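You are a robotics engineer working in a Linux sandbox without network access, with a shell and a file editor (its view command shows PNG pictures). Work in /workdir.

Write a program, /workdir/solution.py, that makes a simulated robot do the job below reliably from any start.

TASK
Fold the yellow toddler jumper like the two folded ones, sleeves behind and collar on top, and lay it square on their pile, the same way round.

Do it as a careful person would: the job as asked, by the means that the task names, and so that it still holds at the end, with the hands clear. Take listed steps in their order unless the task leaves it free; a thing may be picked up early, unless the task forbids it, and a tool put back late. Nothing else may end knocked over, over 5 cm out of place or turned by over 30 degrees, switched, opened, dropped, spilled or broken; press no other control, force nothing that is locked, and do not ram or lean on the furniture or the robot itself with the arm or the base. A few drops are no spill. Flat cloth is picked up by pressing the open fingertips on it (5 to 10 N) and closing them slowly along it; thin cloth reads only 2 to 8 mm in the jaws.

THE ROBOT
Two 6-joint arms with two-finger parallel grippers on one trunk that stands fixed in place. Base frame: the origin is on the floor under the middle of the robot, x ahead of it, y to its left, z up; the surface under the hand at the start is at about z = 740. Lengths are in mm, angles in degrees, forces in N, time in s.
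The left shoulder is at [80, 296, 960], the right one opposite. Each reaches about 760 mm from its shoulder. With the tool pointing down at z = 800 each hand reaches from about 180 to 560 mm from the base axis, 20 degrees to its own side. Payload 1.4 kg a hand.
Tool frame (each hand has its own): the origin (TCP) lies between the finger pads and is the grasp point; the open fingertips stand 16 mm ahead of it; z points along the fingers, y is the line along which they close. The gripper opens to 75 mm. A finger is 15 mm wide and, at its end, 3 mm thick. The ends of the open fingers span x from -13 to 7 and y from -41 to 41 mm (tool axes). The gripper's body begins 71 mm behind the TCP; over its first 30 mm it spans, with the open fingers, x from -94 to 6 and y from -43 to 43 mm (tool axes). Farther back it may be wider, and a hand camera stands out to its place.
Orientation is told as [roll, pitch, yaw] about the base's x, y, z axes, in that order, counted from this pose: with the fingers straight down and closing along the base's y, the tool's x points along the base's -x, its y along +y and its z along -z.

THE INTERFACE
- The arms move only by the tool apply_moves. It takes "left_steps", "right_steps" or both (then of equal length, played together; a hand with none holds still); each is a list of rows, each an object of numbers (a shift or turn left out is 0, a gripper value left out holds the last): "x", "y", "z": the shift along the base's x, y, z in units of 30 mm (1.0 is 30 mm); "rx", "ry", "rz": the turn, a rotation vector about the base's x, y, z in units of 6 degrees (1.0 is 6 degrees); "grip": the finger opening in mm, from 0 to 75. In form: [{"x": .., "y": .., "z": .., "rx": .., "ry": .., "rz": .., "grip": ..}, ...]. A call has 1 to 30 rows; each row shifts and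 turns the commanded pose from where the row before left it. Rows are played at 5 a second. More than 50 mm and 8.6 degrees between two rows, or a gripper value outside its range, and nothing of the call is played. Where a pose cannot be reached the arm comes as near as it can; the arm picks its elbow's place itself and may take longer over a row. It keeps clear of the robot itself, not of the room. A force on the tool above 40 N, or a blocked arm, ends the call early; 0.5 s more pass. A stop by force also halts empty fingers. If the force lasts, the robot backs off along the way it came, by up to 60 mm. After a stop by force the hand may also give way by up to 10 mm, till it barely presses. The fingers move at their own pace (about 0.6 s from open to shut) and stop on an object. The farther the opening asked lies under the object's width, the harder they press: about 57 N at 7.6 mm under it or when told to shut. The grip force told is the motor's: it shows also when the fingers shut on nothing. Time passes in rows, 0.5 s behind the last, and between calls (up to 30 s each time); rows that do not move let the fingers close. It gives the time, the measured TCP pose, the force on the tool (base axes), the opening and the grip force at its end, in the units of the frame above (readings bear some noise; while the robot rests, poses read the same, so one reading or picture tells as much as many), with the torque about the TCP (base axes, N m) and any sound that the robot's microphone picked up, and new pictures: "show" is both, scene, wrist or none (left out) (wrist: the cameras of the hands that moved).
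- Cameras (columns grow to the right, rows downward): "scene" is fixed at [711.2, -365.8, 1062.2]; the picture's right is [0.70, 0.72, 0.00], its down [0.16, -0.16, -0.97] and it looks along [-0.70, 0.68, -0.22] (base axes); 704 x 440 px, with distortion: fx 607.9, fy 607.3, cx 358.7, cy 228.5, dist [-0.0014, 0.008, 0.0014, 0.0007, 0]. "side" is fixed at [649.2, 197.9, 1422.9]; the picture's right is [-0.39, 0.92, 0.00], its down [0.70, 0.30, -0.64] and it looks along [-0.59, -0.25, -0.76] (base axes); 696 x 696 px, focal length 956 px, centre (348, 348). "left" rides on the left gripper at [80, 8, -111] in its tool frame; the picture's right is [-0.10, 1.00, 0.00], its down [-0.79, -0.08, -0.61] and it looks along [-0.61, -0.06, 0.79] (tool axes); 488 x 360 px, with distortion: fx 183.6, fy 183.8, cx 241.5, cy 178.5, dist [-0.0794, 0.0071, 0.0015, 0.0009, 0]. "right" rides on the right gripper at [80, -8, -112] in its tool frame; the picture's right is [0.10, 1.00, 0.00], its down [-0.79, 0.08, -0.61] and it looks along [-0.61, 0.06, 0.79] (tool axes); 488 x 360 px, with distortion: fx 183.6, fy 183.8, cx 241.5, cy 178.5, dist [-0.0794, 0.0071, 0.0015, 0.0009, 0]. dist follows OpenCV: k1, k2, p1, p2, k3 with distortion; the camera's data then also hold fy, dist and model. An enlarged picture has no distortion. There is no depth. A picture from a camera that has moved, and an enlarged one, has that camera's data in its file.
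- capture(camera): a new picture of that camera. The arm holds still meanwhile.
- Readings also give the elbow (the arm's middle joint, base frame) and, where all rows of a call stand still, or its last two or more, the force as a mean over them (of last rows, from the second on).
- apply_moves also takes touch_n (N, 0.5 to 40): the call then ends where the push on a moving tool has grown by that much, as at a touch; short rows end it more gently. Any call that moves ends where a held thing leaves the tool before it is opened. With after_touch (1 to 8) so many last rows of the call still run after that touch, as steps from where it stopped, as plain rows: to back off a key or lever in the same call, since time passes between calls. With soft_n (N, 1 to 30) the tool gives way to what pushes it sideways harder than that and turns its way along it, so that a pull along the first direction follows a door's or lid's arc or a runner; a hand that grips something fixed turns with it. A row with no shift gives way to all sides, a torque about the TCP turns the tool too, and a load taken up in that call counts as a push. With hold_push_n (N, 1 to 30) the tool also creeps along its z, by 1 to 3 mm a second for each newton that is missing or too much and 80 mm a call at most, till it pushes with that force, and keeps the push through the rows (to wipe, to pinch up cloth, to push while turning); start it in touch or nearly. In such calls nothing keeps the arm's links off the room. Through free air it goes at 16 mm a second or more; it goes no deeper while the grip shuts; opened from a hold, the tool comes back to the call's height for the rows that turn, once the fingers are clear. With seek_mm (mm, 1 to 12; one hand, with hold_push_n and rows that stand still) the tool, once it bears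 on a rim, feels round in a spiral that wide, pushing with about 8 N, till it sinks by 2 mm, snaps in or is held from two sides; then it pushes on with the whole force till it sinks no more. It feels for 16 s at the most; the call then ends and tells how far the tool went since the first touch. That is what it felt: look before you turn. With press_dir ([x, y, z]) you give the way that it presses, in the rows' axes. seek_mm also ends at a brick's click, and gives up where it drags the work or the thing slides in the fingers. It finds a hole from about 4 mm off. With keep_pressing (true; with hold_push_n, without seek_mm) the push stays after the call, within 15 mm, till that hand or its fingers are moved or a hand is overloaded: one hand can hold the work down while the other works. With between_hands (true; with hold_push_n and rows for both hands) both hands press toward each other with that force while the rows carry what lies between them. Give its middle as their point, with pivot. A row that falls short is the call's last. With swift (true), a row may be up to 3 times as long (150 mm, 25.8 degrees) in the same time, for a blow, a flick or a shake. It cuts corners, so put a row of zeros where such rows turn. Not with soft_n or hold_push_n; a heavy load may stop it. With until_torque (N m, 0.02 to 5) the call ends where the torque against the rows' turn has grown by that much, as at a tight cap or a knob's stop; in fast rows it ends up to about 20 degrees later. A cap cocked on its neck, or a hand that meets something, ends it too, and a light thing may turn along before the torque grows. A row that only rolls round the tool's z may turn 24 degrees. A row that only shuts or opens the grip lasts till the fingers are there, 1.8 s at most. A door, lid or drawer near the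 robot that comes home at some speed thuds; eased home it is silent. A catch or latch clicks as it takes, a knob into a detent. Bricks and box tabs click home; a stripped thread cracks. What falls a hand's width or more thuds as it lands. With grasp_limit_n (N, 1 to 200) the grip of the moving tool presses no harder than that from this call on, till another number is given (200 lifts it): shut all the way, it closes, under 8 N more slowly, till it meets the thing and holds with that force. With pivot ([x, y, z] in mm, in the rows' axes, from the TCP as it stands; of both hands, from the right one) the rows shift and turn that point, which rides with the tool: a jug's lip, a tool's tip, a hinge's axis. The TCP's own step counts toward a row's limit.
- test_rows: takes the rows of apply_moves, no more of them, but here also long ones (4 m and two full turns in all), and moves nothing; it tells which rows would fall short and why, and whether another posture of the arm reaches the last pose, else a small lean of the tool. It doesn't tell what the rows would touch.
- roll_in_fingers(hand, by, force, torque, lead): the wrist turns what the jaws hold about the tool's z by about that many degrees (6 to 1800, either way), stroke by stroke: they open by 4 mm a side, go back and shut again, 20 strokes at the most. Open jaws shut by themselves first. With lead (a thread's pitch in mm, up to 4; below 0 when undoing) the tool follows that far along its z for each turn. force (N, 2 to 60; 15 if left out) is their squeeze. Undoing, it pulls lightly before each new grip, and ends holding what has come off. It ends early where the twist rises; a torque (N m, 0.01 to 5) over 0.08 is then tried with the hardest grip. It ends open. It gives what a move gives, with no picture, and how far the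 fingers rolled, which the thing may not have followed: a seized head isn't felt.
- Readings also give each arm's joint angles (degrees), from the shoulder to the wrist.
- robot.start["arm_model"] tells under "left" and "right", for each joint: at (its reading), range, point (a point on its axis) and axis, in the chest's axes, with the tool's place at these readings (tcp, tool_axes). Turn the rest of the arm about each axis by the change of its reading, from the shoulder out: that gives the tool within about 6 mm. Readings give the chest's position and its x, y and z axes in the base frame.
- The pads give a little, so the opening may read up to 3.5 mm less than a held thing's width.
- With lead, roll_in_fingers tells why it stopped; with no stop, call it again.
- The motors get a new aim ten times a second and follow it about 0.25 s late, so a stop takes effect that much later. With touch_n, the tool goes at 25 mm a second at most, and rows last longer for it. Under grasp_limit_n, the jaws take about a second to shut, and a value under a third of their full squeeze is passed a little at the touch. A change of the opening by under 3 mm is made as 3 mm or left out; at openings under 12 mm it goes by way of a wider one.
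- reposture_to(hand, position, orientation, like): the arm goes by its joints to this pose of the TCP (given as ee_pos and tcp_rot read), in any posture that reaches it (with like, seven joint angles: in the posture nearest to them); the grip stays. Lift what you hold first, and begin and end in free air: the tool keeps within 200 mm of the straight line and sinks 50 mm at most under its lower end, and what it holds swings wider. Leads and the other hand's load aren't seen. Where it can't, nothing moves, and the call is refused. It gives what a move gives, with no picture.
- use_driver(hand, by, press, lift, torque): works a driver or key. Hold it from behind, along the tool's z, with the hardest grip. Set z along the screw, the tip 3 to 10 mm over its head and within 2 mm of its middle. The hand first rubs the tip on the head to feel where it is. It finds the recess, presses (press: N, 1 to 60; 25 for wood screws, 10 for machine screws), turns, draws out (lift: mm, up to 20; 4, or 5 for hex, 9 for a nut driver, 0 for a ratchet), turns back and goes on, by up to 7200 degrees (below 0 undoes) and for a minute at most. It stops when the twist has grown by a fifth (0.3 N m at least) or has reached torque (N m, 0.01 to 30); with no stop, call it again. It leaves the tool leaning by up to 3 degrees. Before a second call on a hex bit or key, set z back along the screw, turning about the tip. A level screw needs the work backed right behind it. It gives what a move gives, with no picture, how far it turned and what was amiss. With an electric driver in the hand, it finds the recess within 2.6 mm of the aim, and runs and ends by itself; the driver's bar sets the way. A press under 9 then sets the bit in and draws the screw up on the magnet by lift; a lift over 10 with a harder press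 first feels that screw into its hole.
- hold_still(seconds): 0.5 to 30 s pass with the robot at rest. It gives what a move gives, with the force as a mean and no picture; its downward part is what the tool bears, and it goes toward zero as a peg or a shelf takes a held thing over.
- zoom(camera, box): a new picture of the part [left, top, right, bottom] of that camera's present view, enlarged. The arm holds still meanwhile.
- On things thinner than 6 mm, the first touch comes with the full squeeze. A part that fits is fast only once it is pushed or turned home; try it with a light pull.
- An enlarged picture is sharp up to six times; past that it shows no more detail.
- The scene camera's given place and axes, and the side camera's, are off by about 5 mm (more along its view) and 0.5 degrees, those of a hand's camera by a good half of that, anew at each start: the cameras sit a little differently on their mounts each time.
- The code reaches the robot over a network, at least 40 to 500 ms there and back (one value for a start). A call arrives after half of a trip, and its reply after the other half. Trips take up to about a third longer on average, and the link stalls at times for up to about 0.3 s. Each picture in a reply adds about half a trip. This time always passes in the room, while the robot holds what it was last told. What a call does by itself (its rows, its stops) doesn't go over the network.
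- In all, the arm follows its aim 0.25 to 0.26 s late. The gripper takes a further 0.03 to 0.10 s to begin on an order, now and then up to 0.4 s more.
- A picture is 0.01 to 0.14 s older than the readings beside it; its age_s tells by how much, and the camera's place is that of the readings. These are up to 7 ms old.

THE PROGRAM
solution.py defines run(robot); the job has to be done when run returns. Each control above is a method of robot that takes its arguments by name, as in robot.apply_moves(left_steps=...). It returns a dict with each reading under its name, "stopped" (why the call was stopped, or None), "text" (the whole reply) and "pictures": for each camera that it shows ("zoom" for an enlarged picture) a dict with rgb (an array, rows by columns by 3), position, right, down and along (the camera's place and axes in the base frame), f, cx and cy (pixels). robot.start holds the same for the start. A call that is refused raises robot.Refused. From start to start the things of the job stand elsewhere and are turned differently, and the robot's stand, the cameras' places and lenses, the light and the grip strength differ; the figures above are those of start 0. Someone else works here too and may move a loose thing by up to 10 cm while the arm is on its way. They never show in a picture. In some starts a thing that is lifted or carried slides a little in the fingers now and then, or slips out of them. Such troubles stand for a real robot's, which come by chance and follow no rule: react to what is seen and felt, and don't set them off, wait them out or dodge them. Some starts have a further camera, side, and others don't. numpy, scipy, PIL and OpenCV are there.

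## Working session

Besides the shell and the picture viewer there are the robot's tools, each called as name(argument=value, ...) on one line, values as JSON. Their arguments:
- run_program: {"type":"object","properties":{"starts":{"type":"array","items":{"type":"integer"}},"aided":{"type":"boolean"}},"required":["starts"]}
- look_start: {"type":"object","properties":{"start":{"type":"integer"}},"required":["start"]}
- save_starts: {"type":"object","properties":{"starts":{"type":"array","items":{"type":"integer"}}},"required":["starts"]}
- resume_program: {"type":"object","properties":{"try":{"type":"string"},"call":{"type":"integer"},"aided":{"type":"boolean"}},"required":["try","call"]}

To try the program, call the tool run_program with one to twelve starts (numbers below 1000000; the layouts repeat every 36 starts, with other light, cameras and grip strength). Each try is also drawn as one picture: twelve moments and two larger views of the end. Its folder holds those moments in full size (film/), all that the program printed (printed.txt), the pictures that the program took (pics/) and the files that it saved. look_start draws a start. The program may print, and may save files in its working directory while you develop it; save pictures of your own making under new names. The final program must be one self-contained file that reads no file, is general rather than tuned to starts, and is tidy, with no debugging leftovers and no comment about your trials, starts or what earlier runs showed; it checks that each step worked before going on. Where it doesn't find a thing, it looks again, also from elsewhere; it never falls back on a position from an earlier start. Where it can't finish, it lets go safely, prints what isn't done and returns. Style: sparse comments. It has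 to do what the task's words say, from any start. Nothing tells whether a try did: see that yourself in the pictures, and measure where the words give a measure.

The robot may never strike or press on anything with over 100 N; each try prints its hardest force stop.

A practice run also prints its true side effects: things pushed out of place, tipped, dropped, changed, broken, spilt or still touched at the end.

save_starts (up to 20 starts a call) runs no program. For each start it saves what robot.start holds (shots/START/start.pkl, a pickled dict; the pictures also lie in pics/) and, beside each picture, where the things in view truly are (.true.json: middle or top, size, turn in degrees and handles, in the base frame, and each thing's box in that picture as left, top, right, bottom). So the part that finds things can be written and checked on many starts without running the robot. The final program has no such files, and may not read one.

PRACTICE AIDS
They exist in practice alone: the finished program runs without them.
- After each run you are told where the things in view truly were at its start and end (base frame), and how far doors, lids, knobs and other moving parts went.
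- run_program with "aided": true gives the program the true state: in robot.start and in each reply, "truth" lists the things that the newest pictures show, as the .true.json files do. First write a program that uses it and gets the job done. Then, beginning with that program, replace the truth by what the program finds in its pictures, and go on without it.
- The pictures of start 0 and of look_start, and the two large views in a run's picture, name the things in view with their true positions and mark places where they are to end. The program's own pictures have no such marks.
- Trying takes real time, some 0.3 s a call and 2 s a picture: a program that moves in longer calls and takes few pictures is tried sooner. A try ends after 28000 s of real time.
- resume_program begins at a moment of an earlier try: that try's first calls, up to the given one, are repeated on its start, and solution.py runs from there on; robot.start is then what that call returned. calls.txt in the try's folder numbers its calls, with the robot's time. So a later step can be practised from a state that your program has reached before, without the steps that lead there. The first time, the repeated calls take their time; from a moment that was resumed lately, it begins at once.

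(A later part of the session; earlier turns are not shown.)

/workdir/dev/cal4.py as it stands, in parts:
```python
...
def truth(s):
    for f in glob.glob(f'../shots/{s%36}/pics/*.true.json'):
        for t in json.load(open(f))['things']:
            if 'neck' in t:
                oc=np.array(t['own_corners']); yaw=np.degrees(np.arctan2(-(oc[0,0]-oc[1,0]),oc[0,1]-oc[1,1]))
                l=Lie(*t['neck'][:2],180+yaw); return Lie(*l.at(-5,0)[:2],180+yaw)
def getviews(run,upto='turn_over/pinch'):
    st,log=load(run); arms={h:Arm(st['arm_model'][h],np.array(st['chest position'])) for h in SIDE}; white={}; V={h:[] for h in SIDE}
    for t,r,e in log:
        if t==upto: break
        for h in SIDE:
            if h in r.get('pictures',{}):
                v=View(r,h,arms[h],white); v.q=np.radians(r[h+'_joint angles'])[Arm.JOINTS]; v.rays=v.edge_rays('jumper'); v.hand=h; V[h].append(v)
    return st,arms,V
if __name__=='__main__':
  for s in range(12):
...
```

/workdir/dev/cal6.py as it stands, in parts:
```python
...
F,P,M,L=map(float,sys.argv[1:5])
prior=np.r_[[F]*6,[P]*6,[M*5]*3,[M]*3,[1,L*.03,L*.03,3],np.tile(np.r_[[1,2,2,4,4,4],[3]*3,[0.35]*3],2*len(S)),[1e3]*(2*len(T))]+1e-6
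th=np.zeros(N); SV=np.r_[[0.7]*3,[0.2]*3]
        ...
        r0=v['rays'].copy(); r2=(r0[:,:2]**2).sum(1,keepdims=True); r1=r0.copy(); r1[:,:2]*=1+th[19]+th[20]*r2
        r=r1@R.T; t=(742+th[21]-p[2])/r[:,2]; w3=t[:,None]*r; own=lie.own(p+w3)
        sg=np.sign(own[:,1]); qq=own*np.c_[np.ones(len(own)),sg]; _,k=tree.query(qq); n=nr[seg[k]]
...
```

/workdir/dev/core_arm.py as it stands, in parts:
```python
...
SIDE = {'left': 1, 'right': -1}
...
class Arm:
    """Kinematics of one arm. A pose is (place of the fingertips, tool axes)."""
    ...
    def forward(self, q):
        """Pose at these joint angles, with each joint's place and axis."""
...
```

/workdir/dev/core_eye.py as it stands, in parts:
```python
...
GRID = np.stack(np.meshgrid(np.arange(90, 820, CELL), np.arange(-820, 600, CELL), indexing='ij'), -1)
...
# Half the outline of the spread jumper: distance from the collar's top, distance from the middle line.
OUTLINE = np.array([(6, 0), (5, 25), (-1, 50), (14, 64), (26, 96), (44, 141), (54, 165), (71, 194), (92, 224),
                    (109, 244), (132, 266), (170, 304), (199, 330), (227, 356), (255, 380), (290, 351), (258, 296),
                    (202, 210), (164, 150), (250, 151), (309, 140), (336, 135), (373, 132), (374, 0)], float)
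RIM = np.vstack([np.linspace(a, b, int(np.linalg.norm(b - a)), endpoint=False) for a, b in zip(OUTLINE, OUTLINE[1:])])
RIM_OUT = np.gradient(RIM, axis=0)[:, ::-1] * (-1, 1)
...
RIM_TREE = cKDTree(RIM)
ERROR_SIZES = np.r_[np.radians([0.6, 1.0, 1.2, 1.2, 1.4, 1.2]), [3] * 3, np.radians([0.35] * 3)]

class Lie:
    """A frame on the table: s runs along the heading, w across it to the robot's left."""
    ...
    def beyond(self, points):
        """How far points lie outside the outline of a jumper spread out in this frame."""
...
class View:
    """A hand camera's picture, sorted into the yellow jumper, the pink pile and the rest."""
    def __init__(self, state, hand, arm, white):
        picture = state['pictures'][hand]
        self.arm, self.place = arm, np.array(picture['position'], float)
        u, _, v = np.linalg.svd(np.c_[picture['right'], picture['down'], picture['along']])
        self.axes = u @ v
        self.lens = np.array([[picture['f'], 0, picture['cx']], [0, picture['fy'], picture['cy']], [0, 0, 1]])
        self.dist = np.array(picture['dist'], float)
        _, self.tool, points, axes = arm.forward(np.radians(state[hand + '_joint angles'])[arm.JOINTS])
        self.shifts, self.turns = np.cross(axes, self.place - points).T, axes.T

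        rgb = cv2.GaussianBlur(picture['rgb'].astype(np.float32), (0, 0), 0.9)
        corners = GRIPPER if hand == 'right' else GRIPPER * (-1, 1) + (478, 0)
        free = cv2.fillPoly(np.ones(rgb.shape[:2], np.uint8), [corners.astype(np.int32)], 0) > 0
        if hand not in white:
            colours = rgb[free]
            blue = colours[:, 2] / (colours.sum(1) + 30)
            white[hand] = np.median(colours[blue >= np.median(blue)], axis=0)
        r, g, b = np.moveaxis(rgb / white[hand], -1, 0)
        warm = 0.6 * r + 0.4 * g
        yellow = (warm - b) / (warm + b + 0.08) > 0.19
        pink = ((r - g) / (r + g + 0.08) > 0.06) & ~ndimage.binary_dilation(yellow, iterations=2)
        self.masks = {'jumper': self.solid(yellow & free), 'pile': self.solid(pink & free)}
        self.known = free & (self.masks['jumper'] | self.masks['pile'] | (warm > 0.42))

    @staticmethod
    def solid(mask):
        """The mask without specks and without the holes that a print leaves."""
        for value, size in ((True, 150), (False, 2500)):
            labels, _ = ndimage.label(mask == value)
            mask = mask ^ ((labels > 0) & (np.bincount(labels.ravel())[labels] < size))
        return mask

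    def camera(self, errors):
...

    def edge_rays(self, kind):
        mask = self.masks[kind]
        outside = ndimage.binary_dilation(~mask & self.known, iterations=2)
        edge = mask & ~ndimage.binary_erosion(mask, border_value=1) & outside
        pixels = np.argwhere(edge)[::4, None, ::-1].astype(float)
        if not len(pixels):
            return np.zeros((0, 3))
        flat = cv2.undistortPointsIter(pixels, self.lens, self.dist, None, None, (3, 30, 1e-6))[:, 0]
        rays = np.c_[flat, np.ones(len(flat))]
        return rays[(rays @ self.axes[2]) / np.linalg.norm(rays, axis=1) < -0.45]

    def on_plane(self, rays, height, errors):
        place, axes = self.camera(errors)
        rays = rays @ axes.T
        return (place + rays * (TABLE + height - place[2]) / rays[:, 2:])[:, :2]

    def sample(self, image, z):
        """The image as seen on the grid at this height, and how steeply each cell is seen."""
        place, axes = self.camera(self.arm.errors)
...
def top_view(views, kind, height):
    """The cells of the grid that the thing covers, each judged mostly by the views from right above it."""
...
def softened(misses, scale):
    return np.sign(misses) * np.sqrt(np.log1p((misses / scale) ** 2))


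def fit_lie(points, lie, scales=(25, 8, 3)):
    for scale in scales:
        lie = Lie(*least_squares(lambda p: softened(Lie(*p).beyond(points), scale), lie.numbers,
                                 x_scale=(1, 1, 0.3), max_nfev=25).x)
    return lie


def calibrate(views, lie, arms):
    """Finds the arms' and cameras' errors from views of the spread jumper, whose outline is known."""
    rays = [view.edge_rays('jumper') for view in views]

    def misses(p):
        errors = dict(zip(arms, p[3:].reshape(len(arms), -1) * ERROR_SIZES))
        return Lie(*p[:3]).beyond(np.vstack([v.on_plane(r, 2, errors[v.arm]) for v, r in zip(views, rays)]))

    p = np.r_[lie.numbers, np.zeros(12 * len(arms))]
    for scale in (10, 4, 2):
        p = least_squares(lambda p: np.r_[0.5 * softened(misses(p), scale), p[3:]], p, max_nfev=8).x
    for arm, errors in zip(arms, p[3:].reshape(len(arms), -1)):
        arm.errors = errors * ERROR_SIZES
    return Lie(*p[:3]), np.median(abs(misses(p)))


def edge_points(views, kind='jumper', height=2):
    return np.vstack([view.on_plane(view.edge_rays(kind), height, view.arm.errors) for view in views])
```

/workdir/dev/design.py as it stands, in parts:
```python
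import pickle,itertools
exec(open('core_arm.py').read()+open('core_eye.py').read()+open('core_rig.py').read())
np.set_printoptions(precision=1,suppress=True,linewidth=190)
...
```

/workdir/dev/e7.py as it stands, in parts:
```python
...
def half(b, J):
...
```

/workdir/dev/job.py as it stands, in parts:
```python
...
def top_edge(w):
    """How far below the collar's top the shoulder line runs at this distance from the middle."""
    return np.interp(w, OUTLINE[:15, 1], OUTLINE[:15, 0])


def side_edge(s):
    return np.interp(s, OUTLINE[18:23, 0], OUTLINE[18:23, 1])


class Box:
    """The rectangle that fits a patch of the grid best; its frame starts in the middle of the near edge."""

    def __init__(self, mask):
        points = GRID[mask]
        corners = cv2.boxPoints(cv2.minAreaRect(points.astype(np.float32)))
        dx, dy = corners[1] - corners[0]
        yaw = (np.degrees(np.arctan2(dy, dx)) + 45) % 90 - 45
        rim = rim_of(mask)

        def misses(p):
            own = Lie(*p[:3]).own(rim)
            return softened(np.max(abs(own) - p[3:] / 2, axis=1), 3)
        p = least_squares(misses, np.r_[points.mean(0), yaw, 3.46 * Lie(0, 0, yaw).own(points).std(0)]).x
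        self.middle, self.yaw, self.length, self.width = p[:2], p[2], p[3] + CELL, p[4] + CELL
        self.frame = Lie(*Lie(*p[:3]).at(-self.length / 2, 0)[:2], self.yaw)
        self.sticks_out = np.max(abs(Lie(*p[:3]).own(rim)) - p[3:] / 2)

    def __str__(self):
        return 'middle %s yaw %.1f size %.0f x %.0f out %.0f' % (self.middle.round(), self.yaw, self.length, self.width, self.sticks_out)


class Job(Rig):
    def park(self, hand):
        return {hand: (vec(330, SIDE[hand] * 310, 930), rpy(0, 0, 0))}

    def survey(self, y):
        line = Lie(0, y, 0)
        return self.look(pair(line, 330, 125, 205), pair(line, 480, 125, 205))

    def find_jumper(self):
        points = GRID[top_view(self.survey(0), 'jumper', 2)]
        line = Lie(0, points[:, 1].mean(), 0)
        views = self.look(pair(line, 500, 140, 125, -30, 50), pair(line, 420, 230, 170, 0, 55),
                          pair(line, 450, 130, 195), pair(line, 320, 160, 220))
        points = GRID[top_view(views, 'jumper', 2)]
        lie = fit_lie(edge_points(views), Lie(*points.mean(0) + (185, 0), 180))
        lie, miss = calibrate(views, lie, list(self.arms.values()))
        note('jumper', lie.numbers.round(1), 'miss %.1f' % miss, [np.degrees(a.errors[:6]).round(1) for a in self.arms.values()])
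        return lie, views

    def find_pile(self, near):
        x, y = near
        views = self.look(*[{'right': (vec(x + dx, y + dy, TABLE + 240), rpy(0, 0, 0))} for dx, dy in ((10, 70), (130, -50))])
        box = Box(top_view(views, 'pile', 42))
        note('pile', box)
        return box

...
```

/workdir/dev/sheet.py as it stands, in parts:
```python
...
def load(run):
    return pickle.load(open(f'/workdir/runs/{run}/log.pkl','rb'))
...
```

View /workdir/v/a.png

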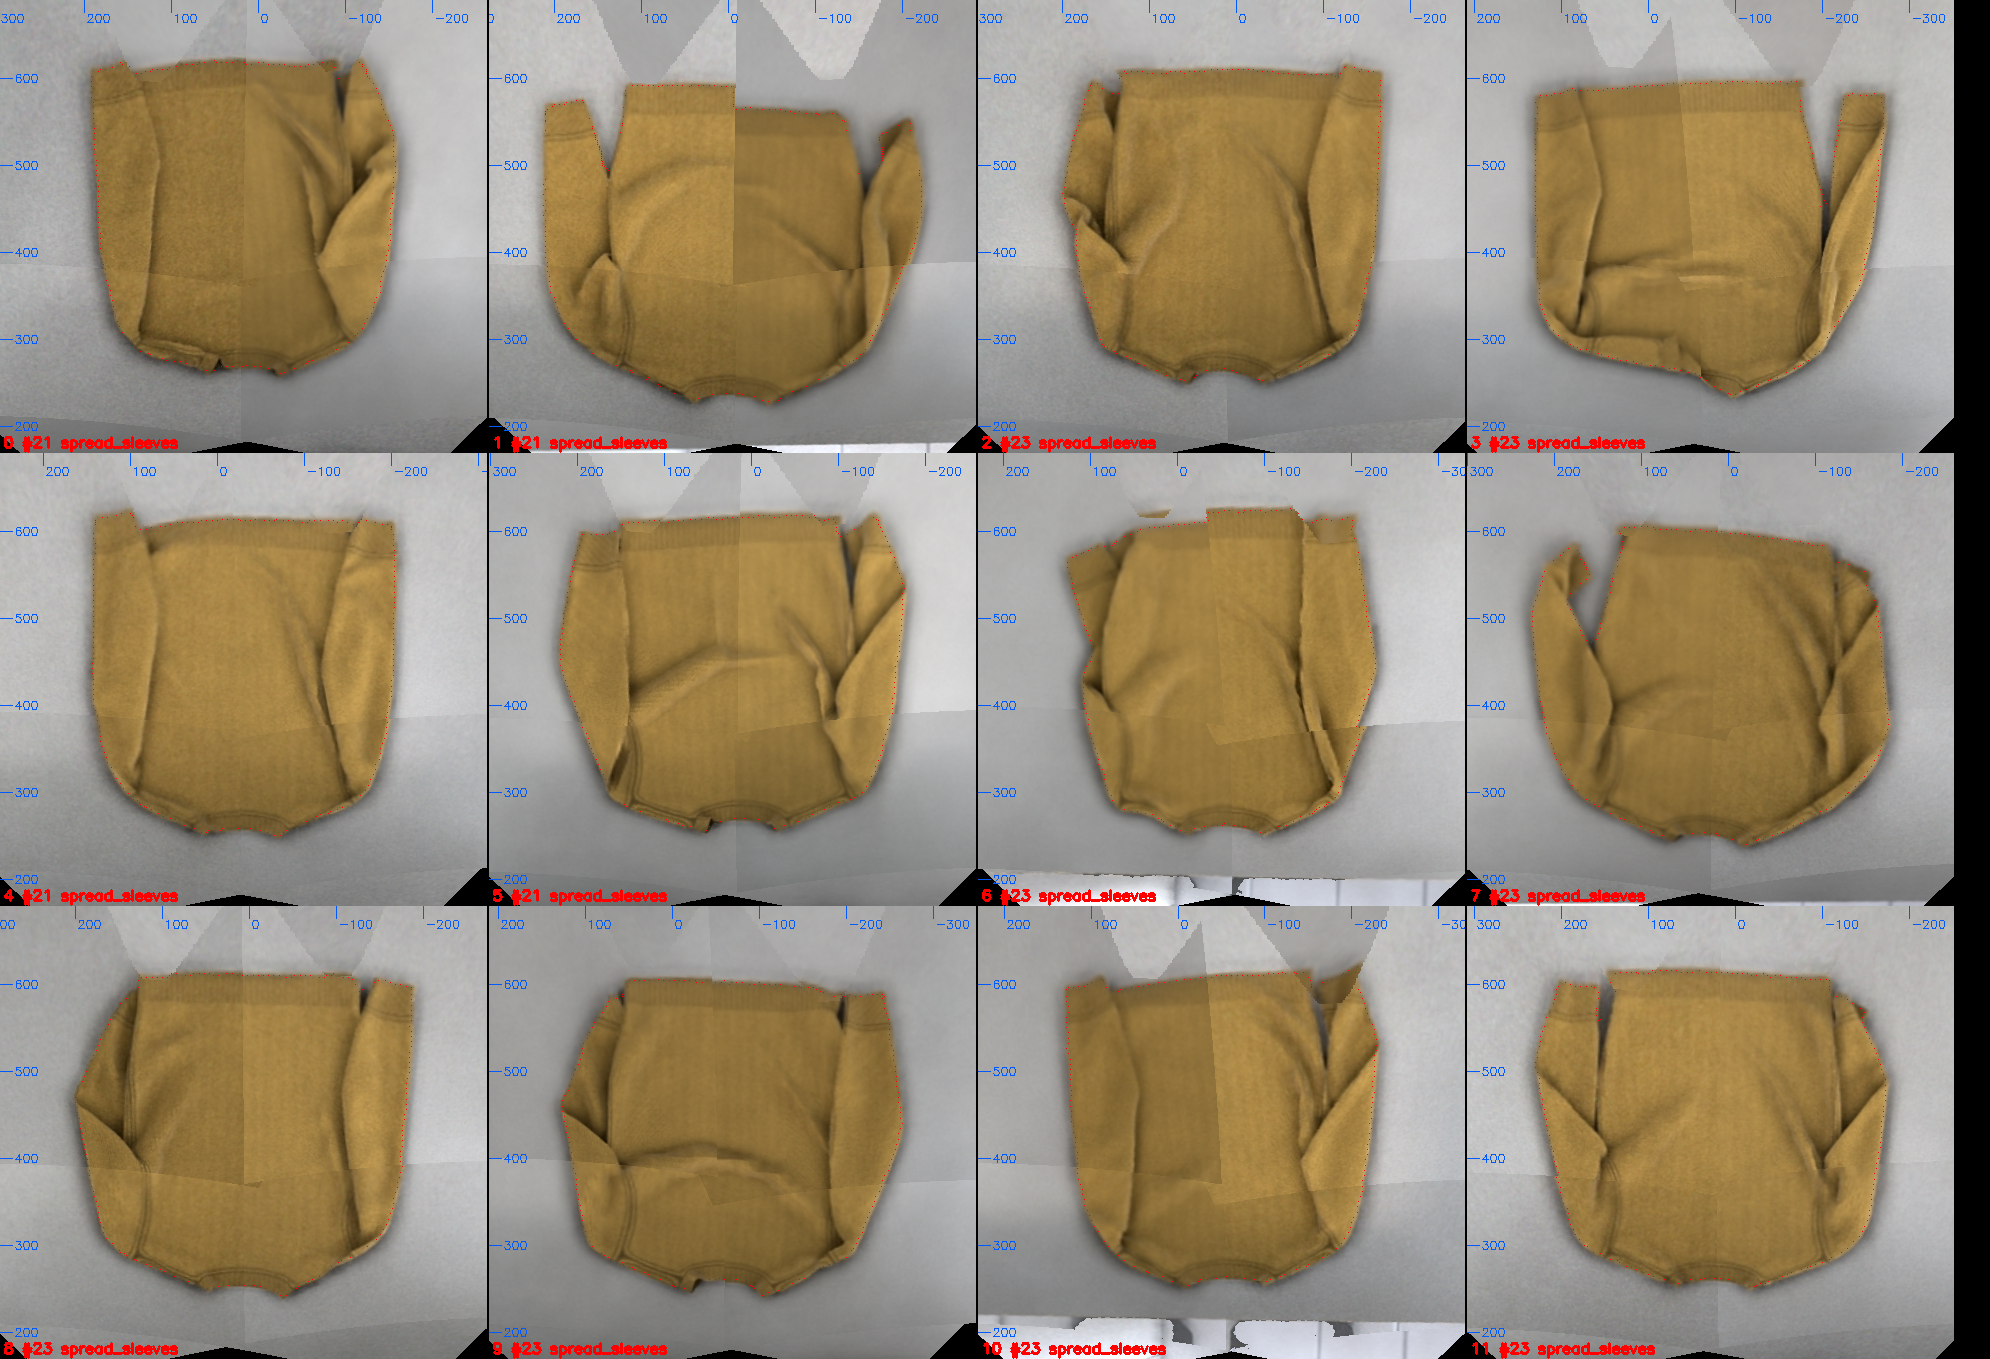

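```bash
cd /workdir/dev; cp core_eye.py core_eye_012.py; cp job.py job_012.py
python3 - <<'E'
s=open('core_eye.py').read()
s=s.replace("ERROR_SIZES = np.r_[np.radians([0.6, 1.0, 1.2, 1.2, 1.4, 1.2]), [3] * 3, np.radians([0.35] * 3)]",
"ERROR_SIZES = np.r_[np.radians([1, 2.5, 3, 4, 3, 3]), [3] * 3, np.radians([0.4] * 3)]")
old=s[s.index("        yellow = (warm - b)"):s.index("    @staticmethod")]
new='''        yellow = (warm - b) / (warm + b + 0.08) > 0.19
        pink = ((r - g) / (r + g + 0.08) > 0.06) & ~ndimage.binary_dilation(yellow, iterations=2)
        self.tints = {'jumper': warm - b, 'pile': r - g}
        self.masks = {'jumper': self.solid(yellow & free), 'pile': self.solid(pink & free)}
        self.known = free & (self.masks['jumper'] | self.masks['pile'] | (warm > 0.42))
        self.clear = ndimage.binary_erosion(free & (self.known | ndimage.binary_dilation(yellow | pink, iterations=3)), iterations=5)

'''
s=s.replace(old,new)
old=s[s.index("    def edge_rays"):s.index("    def on_plane")]
new='''    def edge_rays(self, kind):
        """Rays, in the camera's axes, through the places where the thing's tint has faded by half."""
        mask = self.masks[kind]
        pixels = np.argwhere(mask & ~ndimage.binary_erosion(mask) & self.clear)[::4]
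        if not len(pixels):
            return np.zeros((0, 3))
        slope = np.dstack(np.gradient(ndimage.gaussian_filter(mask.astype(float), 2)))[tuple(pixels.T)]
        out = -slope / (np.linalg.norm(slope, axis=1, keepdims=True) + 1e-9)
        across = pixels[:, None] + np.linspace(-3, 5, 17)[:, None] * out[:, None]
        tint = ndimage.map_coordinates(self.tints[kind], across.T, order=1, mode='nearest')
        inner, outer = tint[:2].mean(0), tint[-2:].mean(0)
        share = np.clip((tint - outer) / np.maximum(inner - outer, 1e-3), 0, 1).mean(0)
        pixels = pixels + (8.5 * share - 3.25)[:, None] * out
        flat = cv2.undistortPointsIter(pixels[:, None, ::-1].copy(), self.lens, self.dist, None, None, (3, 30, 1e-6))[:, 0]
        rays = np.c_[flat, np.ones(len(flat))]
        return rays[(rays @ self.axes[2]) / np.linalg.norm(rays, axis=1) < -0.45]

'''
s=s.replace(old,new)
open('core_eye.py','w').write(s)
E
rm -f views6.pkl; time python3 cal6.py 0 0 0.3 0 v | tail -42
```

```text
9605 0.45 0.79 [0.39 0.5  0.51 0.14 0.16 0.12]
flex [ 0. -0.  0.  0.  0.  0.] [0. 0. 0. 0. 0. 0.]
play [ 0. -0.  0.  0.  0.  0.] [0. 0. 0. 0. 0. 0.]
mount [ 0.81  0.29 -3.78 -0.12 -0.51 -0.05] [0.58 0.74 0.73 0.08 0.07 0.26]
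pix,f,k,z [-0.14 -0.   -0.    5.18] [0.03 0.   0.   0.99]
mean [ 0.24 -0.08  0.08  0.28 -0.04  0.15  0.11  0.98 -0.5   0.06 -0.02 -0.03]
sd [0.64 1.15 1.5  2.05 1.36 1.63 3.39 1.87 2.49 0.2  0.32 0.06]
0120 l [ 0.2 -1.6  2.3 -2.6 -1.2  1.9  4.3  4.7 -0.5  0.1 -0.8 -0.1] tip [-1.6 -6.1 -1.6]
0120 r [ 1.1  0.3 -0.6  0.   2.  -4.7  2.1  4.6 -2.2  0.3 -0.1 -0.2] tip [ 2.  -2.6 -0.3]
0121 l [ 1.2 -1.2  1.3 -1.8  1.6  1.8  0.9 -1.7  4.1  0.2  0.   0. ] tip [ 1.3 -3.6  0. ]
0121 r [ 1.1 -4.1  5.6 -7.  -0.6  1.   6.2  2.2  1.2  0.1 -0.5 -0.1] tip [ 1.  10.7 -4. ]
0122 l [ 0.9 -1.2  1.5 -1.5  0.5 -1.3  3.2  1.6  1.2  0.1 -0.6 -0. ] tip [-1.8 -1.9 -0.2]
0122 r [-0.  -0.   0.7 -0.   0.2  1.7 -3.2  1.1 -0.9  0.1  0.2 -0. ] tip [-2.2 -0.8 -2.5]
0123 l [ 0.2 -0.7  0.4  0.1  0.3  2.2  2.6 -0.7 -0.4  0.1  0.   0. ] tip [-2.1 -0.5  2. ]
0123 r [ 0.5  0.8 -1.3  1.9  0.8  0.1 -2.9  1.2 -0.9 -0.3  0.4 -0. ] tip [-2.7 -1.   1.6]
0124 l [ 0.2 -0.   0.2  1.1  0.8  2.   0.1  0.3 -0.  -0.1  0.  -0. ] tip [-4.4  2.9 -0.1]
0124 r [ 0.6 -0.2 -0.1 -0.1 -0.3 -3.  -1.8  0.2 -0.5  0.1 -0.1 -0. ] tip [-1.2  1.8  1.5]
0125 l [ 0.5 -0.2 -0.7  1.3  0.1 -0.1  2.9  2.2 -2.5 -0.1 -0.3 -0.1] tip [-3.7 -0.8  4.1]
0125 r [-1.1  1.7 -1.7  3.2 -1.4 -0.4 -3.6 -2.2 -4.2  0.1  0.   0.1] tip [-4.9 -5.   0.1]
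0126 l [ 0.9  0.4 -1.2  1.3  2.4 -1.4  0.4 -2.3  0.  -0.3 -0.   0.1] tip [0.8 3.6 2.4]
0126 r [ 0.8  1.5 -2.2  3.4  1.9  0.6 -6.1 -1.9  3.4  0.   0.7  0.1] tip [-4.6 -3.9  1.4]
0127 l [-0.8 -0.7  0.7 -0.1 -2.8  1.5  0.1  2.  -0.6  0.3 -0.2 -0.1] tip [-4.3 -3.8  2.2]
0127 r [ 1.5 -1.5  1.4 -2.9  1.9 -1.1  0.1  4.   4.4  0.3 -0.3 -0.1] tip [ 4.3  4.4 -0.1]
0128 l [-0.2  0.4  0.2  0.7 -0.9  1.2 -3.6  1.3 -0.6 -0.1  0.1 -0.1] tip [-4.3 -0.8 -2.2]
0128 r [-0.2  0.   0.6  0.  -1.3  0.4 -4.6 -0.3 -0.3  0.  -0.2  0. ] tip [-3.7  1.7 -1.8]
0129 l [ 0.9  1.  -1.1  1.1  3.   1.2 -0.  -1.8 -0.6 -0.4 -0.   0. ] tip [ 1.8  3.5 -1.3]
0129 r [ 1.2 -1.3  1.2 -1.7  1.  -2.3  5.   1.1  2.2  0.3 -0.2 -0.1] tip [-0.1  2.3  1.1]
01210 l [ 0.3 -0.9  0.6 -0.8 -1.2 -0.4  4.7  0.8  3.1  0.3 -0.4 -0. ] tip [-1.7 -5.2  2.3]
01210 r [ 0.   1.7 -2.5  3.5  0.1 -1.5 -1.2  1.5  0.5 -0.   0.8 -0.1] tip [-3.8 -3.4  2.6]
01211 l [-0.3  0.4 -0.3  1.8 -1.2 -1.5  3.5  4.3 -5.7 -0.3 -0.1 -0.1] tip [-6.8  2.3  0.5]
01211 r [-0.3  0.6  0.2  0.8 -1.1  2.1 -2.8  0.3 -2.6  0.1  0.1  0. ] tip [-4.8  0.8 -3.2]
0098 l [-0.2  0.7 -0.7  1.3 -0.7  1.3 -3.6  1.2  0.8  0.1  0.3 -0.1] tip [-2.8 -0.5  0.1]
0098 r [-0.4  0.1  0.1  0.4 -1.4  0.2 -4.9  0.4  0.8  0.  -0.2 -0. ] tip [-3.   1.4 -0.4]
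00944 l [-0.3  0.6 -0.8  1.5 -0.7  1.2  0.4  1.1 -3.4  0.4  0.2 -0. ] tip [-3.2 -0.1  1.2]
00944 r [-0.4  0.2 -0.6  1.  -1.2  0.4  5.   0.7 -4.1 -0.1  0.1 -0. ] tip [-2.6  0.8  2. ]
00980 l [-0.3  0.5 -0.7  1.5 -0.6  1.2 -3.3  2.4 -2.1  0.3 -0.  -0.1] tip [-3.3  0.4  1.3]
00980 r [-0.4  0.1 -0.4  0.9 -1.2  0.2  3.3  1.4 -4.9 -0.1  0.1 -0. ] tip [-2.9  1.   1.8]
[[6, 0], [3, 26], [-6, 49], [7, 65], [21, 98], [30, 121], [39, 146], [50, 168], [65, 195], [87, 226], [103, 245], [128, 270], [148, 288], [167, 307], [196, 334], [223, 359], [254, 386], [273, 369], [291, 355], [277, 326], [257, 297], [238, 268], [219, 240], [200, 211], [181, 181], [162, 153], [207, 153], [248, 153], [280, 147], [309, 141], [334, 137], [373, 133], [373, 88], [373, 44], [373, 0]]
real	0m9.104s
user	0m12.491s
sys	0m0.348s
```

```bash
cd /workdir/dev; python3 - <<'E'
import json,glob
for s in (0,8,3):
  for f in glob.glob(f'../shots/{s}/pics/*.true.json')[:4]:
    for t in json.load(open(f))['things']:
        if 'neck' in t or t['name'].startswith('folded'): print(s,f[-22:],{k:v for k,v in t.items() if k not in('box',)})
E
```

```text
0 ics/000_side.true.json {'name': 'yellow toddler jumper', 'centre': [359.0, 101.0, 742.0], 'corners': [[257.0, -253.0, 742.0], [443.0, -146.0, 741.0], [444.0, 347.0, 741.0], [259.0, 455.0, 742.0]], 'top_z': 750.0, 'own_corners': [[259.0, 454.0, 746.0], [257.0, -252.0, 746.0], [500.0, -64.0, 741.0], [501.0, 265.0, 741.0]], 'lies_open': 1.0, 'neck': [542.0, 100.0, 742.0]}
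0 ics/000_side.true.json {'name': 'folded toddler jumper', 'centre': [302.0, -454.0, 778.0], 'size': [184.0, 183.0, 26.0], 'yaw': -89.0, 'tilt': 0, 'foot_top_z': [766.0, 791.0]}
0 ics/000_side.true.json {'name': 'folded toddler jumper', 'centre': [296.0, -447.0, 753.0], 'size': [184.0, 183.0, 26.0], 'yaw': -91.0, 'tilt': 0, 'foot_top_z': [739.0, 767.0]}
0 cs/000_scene.true.json {'name': 'yellow toddler jumper', 'centre': [359.0, 101.0, 742.0], 'corners': [[257.0, -253.0, 742.0], [443.0, -146.0, 741.0], [444.0, 347.0, 741.0], [259.0, 455.0, 742.0]], 'top_z': 750.0, 'own_corners': [[259.0, 454.0, 746.0], [257.0, -252.0, 746.0], [500.0, -64.0, 741.0], [501.0, 265.0, 741.0]], 'lies_open': 1.0, 'neck': [542.0, 100.0, 742.0]}
0 cs/000_scene.true.json {'name': 'folded toddler jumper', 'centre': [302.0, -454.0, 778.0], 'size': [184.0, 183.0, 26.0], 'yaw': -89.0, 'tilt': 0, 'foot_top_z': [766.0, 791.0]}
0 cs/000_scene.true.json {'name': 'folded toddler jumper', 'centre': [296.0, -447.0, 753.0], 'size': [184.0, 183.0, 26.0], 'yaw': -91.0, 'tilt': 0, 'foot_top_z': [739.0, 767.0]}
0 cs/000_right.true.json {'name': 'yellow toddler jumper', 'centre': [359.0, 101.0, 742.0], 'corners': [[257.0, -253.0, 742.0], [443.0, -146.0, 741.0], [444.0, 347.0, 741.0], [259.0, 455.0, 742.0]], 'top_z': 750.0, 'own_corners': [[259.0, 454.0, 746.0], [257.0, -252.0, 746.0], [500.0, -64.0, 741.0], [501.0, 265.0, 741.0]], 'lies_open': 1.0, 'neck': [542.0, 100.0, 742.0]}
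0 cs/000_right.true.json {'name': 'folded toddler jumper', 'centre': [302.0, -454.0, 778.0], 'size': [184.0, 183.0, 26.0], 'yaw': -89.0, 'tilt': 0, 'foot_top_z': [766.0, 791.0]}
0 cs/000_right.true.json {'name': 'folded toddler jumper', 'centre': [296.0, -447.0, 753.0], 'size': [184.0, 183.0, 26.0], 'yaw': -91.0, 'tilt': 0, 'foot_top_z': [739.0, 767.0]}
0 ics/000_left.true.json {'name': 'yellow toddler jumper', 'centre': [359.0, 101.0, 742.0], 'corners': [[257.0, -253.0, 742.0], [443.0, -146.0, 741.0], [444.0, 347.0, 741.0], [259.0, 455.0, 742.0]], 'top_z': 750.0, 'own_corners': [[259.0, 454.0, 746.0], [257.0, -252.0, 746.0], [500.0, -64.0, 741.0], [501.0, 265.0, 741.0]], 'lies_open': 1.0, 'neck': [542.0, 100.0, 742.0]}
0 ics/000_left.true.json {'name': 'folded toddler jumper', 'centre': [302.0, -454.0, 778.0], 'size': [184.0, 183.0, 26.0], 'yaw': -89.0, 'tilt': 0, 'foot_top_z': [766.0, 791.0]}
0 ics/000_left.true.json {'name': 'folded toddler jumper', 'centre': [296.0, -447.0, 753.0], 'size': [184.0, 183.0, 26.0], 'yaw': -91.0, 'tilt': 0, 'foot_top_z': [739.0, 767.0]}
8 ics/000_side.true.json {'name': 'yellow toddler jumper', 'centre': [413.0, 0.0, 742.0], 'corners': [[312.0, -354.0, 742.0], [498.0, -247.0, 741.0], [498.0, 247.0, 741.0], [312.0, 354.0, 742.0]], 'top_z': 750.0, 'own_corners': [[312.0, 353.0, 746.0], [312.0, -353.0, 746.0], [555.0, -165.0, 741.0], [555.0, 164.0, 741.0]], 'lies_open': 1.0, 'neck': [596.0, 0.0, 742.0]}
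8 ics/000_side.true.json {'name': 'folded toddler jumper', 'centre': [352.0, -504.0, 778.0], 'size': [184.0, 183.0, 26.0], 'yaw': -89.0, 'tilt': 0, 'foot_top_z': [766.0, 791.0]}
8 ics/000_side.true.json {'name': 'folded toddler jumper', 'centre': [346.0, -497.0, 753.0], 'size': [184.0, 183.0, 26.0], 'yaw': -91.0, 'tilt': 0, 'foot_top_z': [739.0, 767.0]}
8 cs/000_scene.true.json {'name': 'yellow toddler jumper', 'centre': [413.0, 0.0, 742.0], 'corners': [[312.0, -354.0, 742.0], [498.0, -247.0, 741.0], [498.0, 247.0, 741.0], [312.0, 354.0, 742.0]], 'top_z': 750.0, 'own_corners': [[312.0, 353.0, 746.0], [312.0, -353.0, 746.0], [555.0, -165.0, 741.0], [555.0, 164.0, 741.0]], 'lies_open': 1.0, 'neck': [596.0, 0.0, 742.0]}
8 cs/000_scene.true.json {'name': 'folded toddler jumper', 'centre': [352.0, -504.0, 778.0], 'size': [184.0, 183.0, 26.0], 'yaw': -89.0, 'tilt': 0, 'foot_top_z': [766.0, 791.0]}
8 cs/000_scene.true.json {'name': 'folded toddler jumper', 'centre': [346.0, -497.0, 753.0], 'size': [184.0, 183.0, 26.0], 'yaw': -91.0, 'tilt': 0, 'foot_top_z': [739.0, 767.0]}
8 cs/000_right.true.json {'name': 'yellow toddler jumper', 'centre': [413.0, 0.0, 742.0], 'corners': [[312.0, -354.0, 742.0], [498.0, -247.0, 741.0], [498.0, 247.0, 741.0], [312.0, 354.0, 742.0]], 'top_z': 750.0, 'own_corners': [[312.0, 353.0, 746.0], [312.0, -353.0, 746.0], [555.0, -165.0, 741.0], [555.0, 164.0, 741.0]], 'lies_open': 1.0, 'neck': [596.0, 0.0, 742.0]}
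8 cs/000_right.true.json {'name': 'folded toddler jumper', 'centre': [352.0, -504.0, 778.0], 'size': [184.0, 183.0, 26.0], 'yaw': -89.0, 'tilt': 0, 'foot_top_z': [766.0, 791.0]}
8 cs/000_right.true.json {'name': 'folded toddler jumper', 'centre': [346.0, -497.0, 753.0], 'size': [184.0, 183.0, 26.0], 'yaw': -91.0, 'tilt': 0, 'foot_top_z': [739.0, 767.0]}
8 ics/000_left.true.json {'name': 'yellow toddler jumper', 'centre': [413.0, 0.0, 742.0], 'corners': [[312.0, -354.0, 742.0], [498.0, -247.0, 741.0], [498.0, 247.0, 741.0], [312.0, 354.0, 742.0]], 'top_z': 750.0, 'own_corners': [[312.0, 353.0, 746.0], [312.0, -353.0, 746.0], [555.0, -165.0, 741.0], [555.0, 164.0, 741.0]], 'lies_open': 1.0, 'neck': [596.0, 0.0, 742.0]}
8 ics/000_left.true.json {'name': 'folded toddler jumper', 'centre': [352.0, -504.0, 778.0], 'size': [184.0, 183.0, 26.0], 'yaw': -89.0, 'tilt': 0, 'foot_top_z': [766.0, 791.0]}
8 ics/000_left.true.json {'name': 'folded toddler jumper', 'centre': [346.0, -497.0, 753.0], 'size': [184.0, 183.0, 26.0], 'yaw': -91.0, 'tilt': 0, 'foot_top_z': [739.0, 767.0]}
3 ics/000_side.true.json {'name': 'yellow toddler jumper', 'centre': [466.0, -47.0, 742.0], 'corners': [[362.0, -400.0, 742.0], [549.0, -294.0, 741.0], [553.0, 199.0, 741.0], [368.0, 307.0, 742.0]], 'top_z': 750.0, 'own_corners': [[368.0, 307.0, 746.0], [363.0, -399.0, 746.0], [606.0, -212.0, 741.0], [609.0, 116.0, 741.0]], 'lies_open': 1.0, 'neck': [649.0, -48.0, 742.0]}
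3 ics/000_side.true.json {'name': 'folded toddler jumper', 'centre': [352.0, -604.0, 778.0], 'size': [184.0, 183.0, 26.0], 'yaw': -89.0, 'tilt': 0, 'foot_top_z': [766.0, 791.0]}
3 ics/000_side.true.json {'name': 'folded toddler jumper', 'centre': [346.0, -597.0, 753.0], 'size': [184.0, 183.0, 26.0], 'yaw': -91.0, 'tilt': 0, 'foot_top_z': [739.0, 767.0]}
3 cs/000_scene.true.json {'name': 'yellow toddler jumper', 'centre': [466.0, -47.0, 742.0], 'corners': [[362.0, -400.0, 742.0], [549.0, -294.0, 741.0], [553.0, 199.0, 741.0], [368.0, 307.0, 742.0]], 'top_z': 750.0, 'own_corners': [[368.0, 307.0, 746.0], [363.0, -399.0, 746.0], [606.0, -212.0, 741.0], [609.0, 116.0, 741.0]], 'lies_open': 1.0, 'neck': [649.0, -48.0, 742.0]}
3 cs/000_scene.true.json {'name': 'folded toddler jumper', 'centre': [352.0, -604.0, 778.0], 'size': [184.0, 183.0, 26.0], 'yaw': -89.0, 'tilt': 0, 'foot_top_z': [766.0, 791.0]}
3 cs/000_scene.true.json {'name': 'folded toddler jumper', 'centre': [346.0, -597.0, 753.0], 'size': [184.0, 183.0, 26.0], 'yaw': -91.0, 'tilt': 0, 'foot_top_z': [739.0, 767.0]}
3 cs/000_right.true.json {'name': 'yellow toddler jumper', 'centre': [466.0, -47.0, 742.0], 'corners': [[362.0, -400.0, 742.0], [549.0, -294.0, 741.0], [553.0, 199.0, 741.0], [368.0, 307.0, 742.0]], 'top_z': 750.0, 'own_corners': [[368.0, 307.0, 746.0], [363.0, -399.0, 746.0], [606.0, -212.0, 741.0], [609.0, 116.0, 741.0]], 'lies_open': 1.0, 'neck': [649.0, -48.0, 742.0]}
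3 cs/000_right.true.json {'name': 'folded toddler jumper', 'centre': [352.0, -604.0, 778.0], 'size': [184.0, 183.0, 26.0], 'yaw': -89.0, 'tilt': 0, 'foot_top_z': [766.0, 791.0]}
3 cs/000_right.true.json {'name': 'folded toddler jumper', 'centre': [346.0, -597.0, 753.0], 'size': [184.0, 183.0, 26.0], 'yaw': -91.0, 'tilt': 0, 'foot_top_z': [739.0, 767.0]}
3 ics/000_left.true.json {'name': 'yellow toddler jumper', 'centre': [466.0, -47.0, 742.0], 'corners': [[362.0, -400.0, 742.0], [549.0, -294.0, 741.0], [553.0, 199.0, 741.0], [368.0, 307.0, 742.0]], 'top_z': 750.0, 'own_corners': [[368.0, 307.0, 746.0], [363.0, -399.0, 746.0], [606.0, -212.0, 741.0], [609.0, 116.0, 741.0]], 'lies_open': 1.0, 'neck': [649.0, -48.0, 742.0]}
3 ics/000_left.true.json {'name': 'folded toddler jumper', 'centre': [352.0, -604.0, 778.0], 'size': [184.0, 183.0, 26.0], 'yaw': -89.0, 'tilt': 0, 'foot_top_z': [766.0, 791.0]}
3 ics/000_left.true.json {'name': 'folded toddler jumper', 'centre': [346.0, -597.0, 753.0], 'size': [184.0, 183.0, 26.0], 'yaw': -91.0, 'tilt': 0, 'foot_top_z': [739.0, 767.0]}
```

```bash
cd /workdir/dev; sed -i 's/\[1,L\*.03,L\*.03,3\]/[0.01,L*.03,L*.03,0.01]/; s/t=(742+th\[21\]/t=(744+th[21]/' cal6.py; python3 cal6.py 0 0 0.3 0 v | (head -7; tail -1); python3 cal6.py 0 0 0.3 0 v | tail -1;  python3 cal6.py 0 0 0.0 0 v | sed -n '1p;4,7p;$p'; python3 cal6.py 1 0.3 0.3 0 v | sed -n '1,7p;$p'
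```

```text
9640 0.46 0.78 [0.4  0.49 0.51 0.13 0.17 0.12]
flex [ 0. -0.  0.  0.  0.  0.] [0. 0. 0. 0. 0. 0.]
play [0. 0. 0. 0. 0. 0.] [0. 0. 0. 0. 0. 0.]
mount [ 1.3   0.56 -2.44 -0.1  -0.56 -0.06] [0.57 0.74 0.66 0.08 0.07 0.26]
pix,f,k,z [-0.01 -0.   -0.    0.  ] [0.01 0.   0.   0.01]
mean [ 0.25  0.03  0.26  0.03 -0.05  0.13  0.17  1.01 -0.33  0.06 -0.03 -0.03]
sd [0.64 1.16 1.52 2.08 1.36 1.63 3.4  1.85 2.44 0.2  0.32 0.06]
[[6, 0], [3, 26], [-6, 49], [8, 64], [21, 98], [30, 121], [39, 146], [50, 168], [65, 194], [87, 225], [103, 245], [129, 270], [148, 288], [167, 307], [196, 334], [223, 359], [254, 386], [273, 369], [291, 355], [276, 326], [256, 297], [238, 268], [219, 240], [200, 211], [181, 181], [162, 153], [207, 153], [248, 152], [280, 147], [309, 141], [334, 136], [373, 133], [373, 88], [373, 44], [373, 0]]
9646 0.47 0.77 [0.4  0.49 0.51 0.14 0.17 0.12]
mount [ 0.  0. -0. -0. -0. -0.] [0. 0. 0. 0. 0. 0.]
pix,f,k,z [-0.01 -0.   -0.    0.  ] [0.01 0.   0.   0.01]
mean [ 0.27 -0.01  0.13  0.1   0.05  0.19  0.83  1.03 -1.89  0.06 -0.43 -0.03]
sd [0.64 1.16 1.49 2.04 1.37 1.63 3.38 1.97 2.49 0.19 0.32 0.06]
[[6, 0], [3, 26], [-6, 49], [7, 64], [20, 98], [29, 121], [39, 146], [50, 168], [65, 195], [87, 226], [103, 245], [128, 270], [148, 288], [167, 307], [196, 334], [223, 359], [254, 386], [273, 369], [290, 355], [276, 326], [256, 297], [237, 269], [218, 240], [200, 211], [180, 182], [161, 153], [207, 152], [247, 152], [280, 146], [309, 141], [333, 136], [373, 133], [373, 88], [373, 44], [373, 0]]
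9547 0.44 0.73 [0.38 0.49 0.5  0.13 0.16 0.12]
flex [ 0.   -0.04 -0.06  0.64 -0.71  0.15] [1.   0.01 0.08 0.18 0.61 1.  ]
play [0.   0.15 0.04 0.11 0.34 0.27] [0.3  0.24 0.27 0.04 0.08 0.29]
mount [ 0.68  0.19  0.51 -0.08 -0.53 -0.05] [0.57 0.74 0.76 0.08 0.08 0.26]
pix,f,k,z [-0.01 -0.   -0.   -0.  ] [0.01 0.   0.   0.01]
mean [ 0.28  0.22  0.05  0.37 -0.06  0.19  0.09  0.99  0.07  0.06 -0.02 -0.03]
sd [0.64 1.16 1.49 2.04 1.35 1.63 3.37 1.82 2.43 0.2  0.31 0.06]
[[7, 0], [4, 26], [-5, 49], [8, 64], [21, 98], [30, 121], [40, 146], [50, 167], [66, 194], [88, 225], [103, 244], [129, 269], [148, 287], [168, 306], [197, 333], [224, 358], [254, 384], [272, 368], [290, 353], [276, 325], [257, 297], [238, 268], [219, 240], [200, 211], [181, 181], [162, 152], [207, 152], [247, 152], [279, 146], [309, 140], [333, 136], [372, 132], [372, 88], [372, 44], [372, 0]]
```

```bash
cd /workdir/dev; python3 - <<'E'
s=open('core_eye.py').read()
old=s[s.index("OUTLINE = np.array"):s.index("RIM = np.vstack")]
new='''OUTLINE = np.array([(7, 0), (3, 26), (-5, 49), (8, 64), (21, 98), (40, 146), (50, 168), (65, 194), (87, 225),
                    (103, 245), (148, 288), (196, 334), (254, 385), (290, 354), (257, 297), (200, 211), (162, 152),
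                    (248, 152), (309, 141), (333, 136), (373, 132), (373, 0)], float)
'''
s=s.replace(old,new)
s=s.replace("ERROR_SIZES = np.r_[np.radians([1, 2.5, 3, 4, 3, 3]), [3] * 3, np.radians([0.4] * 3)]",
"ERROR_SIZES = np.r_[np.radians([1, 2.5, 3, 4, 3, 3]), [3] * 3, np.radians([0.35] * 3)]\nCAMERA_SAG = np.r_[np.zeros(8), -2, 0, np.radians(-0.5), 0]")
old=s[s.index("def calibrate"):s.index("def edge_points")]
new='''def calibrate(views, lie, arms):
    """Finds the arms' and cameras' errors from views of the spread jumper, whose outline is known."""
    rays = [view.edge_rays('jumper') for view in views]
    errors_of = lambda p: dict(zip(arms, p[3:].reshape(len(arms), -1) * ERROR_SIZES + CAMERA_SAG))

    def misses(p):
        errors = errors_of(p)
        return Lie(*p[:3]).beyond(np.vstack([v.on_plane(r, 4, errors[v.arm]) for v, r in zip(views, rays)]))

    def cost(p, scale):
        tips = [arm.forward(arm.q0 + errors[:6])[0] - arm.tip0 for arm, errors in errors_of(p).items()]
        return np.r_[0.5 * softened(misses(p), scale), p[3:], np.ravel(tips) / 4]

    p = np.r_[lie.numbers, np.zeros(12 * len(arms))]
    for scale in (25, 10, 4, 2):
        p = least_squares(cost, p, args=(scale,), max_nfev=10).x
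    for arm, errors in errors_of(p).items():
        arm.errors = errors
    return Lie(*p[:3]), np.median(abs(misses(p)))


'''
s=s.replace(old,new).replace("kind='jumper', height=2","kind='jumper', height=4")
open('core_eye.py','w').write(s)
s=open('job.py').read()
s=s.replace("OUTLINE[:15, 1], OUTLINE[:15, 0]","OUTLINE[:13, 1], OUTLINE[:13, 0]").replace("OUTLINE[18:23, 0], OUTLINE[18:23, 1]","OUTLINE[16:21, 0], OUTLINE[16:21, 1]")
open('job.py','w').write(s)
E
cat > cal7.py <<'E'
from cal4 import *
import time
src=open('job.py').read(); exec(src[src.index('class Box'):src.index('class Job')])
def ptruth(s):
    for f in glob.glob(f'../shots/{s%36}/pics/*.true.json'):
        for t in json.load(open(f))['things']:
            if t['name'].startswith('folded') and t['centre'][2]>770: return np.array(t['centre'][:2])
    return np.zeros(2)
if __name__=='__main__':
  for s in map(int,sys.argv[2].split(',')):
    st,log=load(f'{sys.argv[1]}_start{s}'); arms={h:Arm(st['arm_model'][h],np.array(st['chest position'])) for h in SIDE}; white={}
    V=lambda tag:[View(r,h,arms[h],white) for t,r,e in log if t.startswith(tag) for h in SIDE if h in r.get('pictures',{})]
    views=V('find_jumper'); t0=time.time()
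    points=GRID[top_view(views,'jumper',2)]
    lie=fit_lie(edge_points(views),Lie(*points.mean(0)+(185,0),180))
    lie,miss=calibrate(views,lie,list(arms.values()))
    print(s,'%.1fs'%(time.time()-t0),lie.numbers-truth(s).numbers,'%.2f'%miss,[np.degrees(a.errors[:6]) for a in arms.values()])
    pv=V('find_pile')
    if pv:
        b=Box(top_view(pv,'pile',42)); print('   pile',b,b.middle-ptruth(s))
E
python3 cal7.py 012 0,1,2,3,4,5,6,7,8,9,10,11
```

```text
0 1.7s [ 5.  -3.5  0.7] 0.97 [array([-0.3, -0. ,  0.7, -2.2, -1.7,  2.2]), array([ 0.5,  1.7, -1.7,  0.3,  2.2, -5.8])]
1 2.1s [13.4  1.4  0.6] 0.74 [array([ 0.6,  0.2, -0.5, -1.9,  1.5,  1.7]), array([ 0.6, -1.3,  1.4, -5.1, -1. , -0.4])]
2 1.5s [ 1.3 -8.9 -1. ] 0.63 [array([ 1.4,  0. ,  0.2, -1.2,  0.3, -1.8]), array([-0.8, -0.1,  0.5,  0.8, -0. ,  2. ])]
3 1.7s [-3.6 -6.8 -0.7] 0.66 [array([ 1. , -0.4,  0.7, -0.5,  0.3,  2.1]), array([-0. ,  0.2,  0.6,  1. ,  0.6,  0.3])]
4 1.6s [-0.6  1.6  0.3] 0.68 [array([0.1, 0.2, 0.3, 1. , 0.7, 2.1]), array([ 0.6,  0.1, -0.1, -0.2, -0.4, -3.3])]
5 1.7s [-0.1 -6.5 -0.5] 0.65 [array([ 0.7,  0.8, -0.9,  0.7, -0.4, -0.3]), array([-1.5,  1.9, -1.5,  3.3, -1.2, -0.3])]
6 2.2s [-7.7 -6.  -0.7] 0.95 [array([ 1.2,  0.6, -1.1,  1.5,  1.8, -1.7]), array([ 0.3,  1.6, -1.3,  3.5,  1.8,  0.8])]
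7 1.8s [6.5 1.7 0.8] 0.68 [array([-1.6,  0.5, -0.1, -0.5, -3.1,  1.5]), array([ 1.2, -0.4,  0.4, -2.9,  2. , -2.3])]
   pile middle [ 363. -455.] yaw 0.9 size 174 x 170 out 4 [ 362.9 -454.7]
8 1.4s [-1.  -0.5  0.1] 0.55 [array([-0. ,  0.8,  0.2,  0.4, -0.8,  1.4]), array([-0.2,  0.4,  0.6, -0.1, -1.3,  0.4])]
9 1.5s [4.6 7.8 1.1] 0.81 [array([-0.1,  1.1, -1.3,  1.4,  2.6,  1.4]), array([ 1.5,  0.3, -0.1, -2. ,  0.7, -3.1])]
   pile middle [ 320. -601.] yaw 1.2 size 173 x 171 out 3 [17.9  3. ]
10 2.0s [  1.2 -12.9  -1.2] 0.66 [array([ 1.2,  0.3, -0.6, -1.2, -1.2, -0.9]), array([-1.1,  1.4, -1.3,  2.9,  0.1, -1.4])]
11 1.8s [-2.2 -1.1  0.2] 0.69 [array([-0. ,  0.7,  0.3,  1. , -1.2, -1.1]), array([-0.2,  0.9,  0.5,  0.4, -0.9,  1.9])]
```

```bash
cd /workdir/runs; grep -A4 'turn_over/pinch' 012_start3/log.txt | cut -c1-220 | head -40; grep -A3 'turn_over apply' 012_start3/log.txt | cut -c1-200 | head -12
```

```text
#8 turn_over/pinch apply_moves t=16.8 real 28 
    l 1 tip [610.8  77.1 779.4] [1.5, -38.0, -67.7] err [-1.1 -2.3  6.6] F [1.1, -0.6, 0.3] w 36.0 0.0
    r 1 tip [ 607.7 -176.3  776. ] [-1.1, -39.0, 64.6] err [-1.3  1.   2.3] F [2.2, 0.5, -0.2] w 36.0 0.0
#9 turn_over/pinch apply_moves t=18.8 real 46 
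    l 6 tip [608.1  79.2 746.6] [0.3, -37.4, -66.7] err [ 22.8 -13.7  35.6] F [2.0, 0.0, 6.6] w 36.0 0.1
    r 6 tip [ 606.7 -177.7  748.9] [-0.8, -39.1, 64.4] err [23.   8.5 33. ] F [-1.0, -0.7, 7.5] w 36.0 0.2
#10 turn_over/pinch apply_moves t=27.6 real 202 
    l 9 tip [605.9  78.2 745.9] [-0.6, -37.5, -66.4] err [ 20.2 -14.8  35. ] F [0.5, 0.3, 6.1] w 2.6 59.9
    r 9 tip [ 603.4 -174.8  749.1] [1.0, -39.2, 63.6] err [20.  11.2 33.2] F [-0.4, 0.0, 7.9] w 4.1 8.4
#11 turn_over/pinch apply_moves t=29.2 real 236 
    l 4 tip [607.1  77.  760.1] [-0.4, -38.3, -66.7] err [-4.9 -2.4 -5.7] F [-3.9, -0.3, 0.6] w 2.6 59.6
    r 4 tip [ 605.7 -173.7  759.6] [0.5, -39.5, 64.2] err [-3.3  3.6 -6.9] F [-0.1, -0.1, 0.0] w 3.8 8.3
#12 turn_over apply_moves t=33.2 real 318 
    l 16 tip [ 688.5   71.2 1122.4] [62.8, -2.8, -132.5] err [-4.9 -5.1 -4.9] F [-2.5, 0.4, -2.0] w 2.6 59.9
#12 turn_over apply_moves t=33.2 real 318 
    l 16 tip [ 688.5   71.2 1122.4] [62.8, -2.8, -132.5] err [-4.9 -5.1 -4.9] F [-2.5, 0.4, -2.0] w 2.6 59.9
    r 16 tip [ 689.8 -179.  1129.5] [-62.5, -5.6, 133.1] err [-2.9  2.8 -1.2] F [0.1, -0.3, 0.1] w 3.8 6.8
#13 turn_over capture t=None real 323 
--
#15 turn_over apply_moves t=40.4 real 407 
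    l 30 tip [359.1  66.4 813.1] [1.3, -32.0, -95.4] err [68.  -1.8 59.9] F [1.4, -1.4, -0.4] w 2.3 59.9
    r 30 tip [ 364.7 -177.8  814.4] [-1.9, -32.9, 95.0] err [69.1  0.9 60.1] F [1.3, 0.7, -0.8] w 2.6 60.0
#16 turn_over capture t=None real 411 
--
#18 turn_over apply_moves t=42.6 real 433 
    l 5 tip [297.9  63.4 756.5] [1.4, -26.4, -89.9] err [ 6.8 -4.8  3.3] F [0.0, -0.2, 0.8] w 2.3 60.2
```

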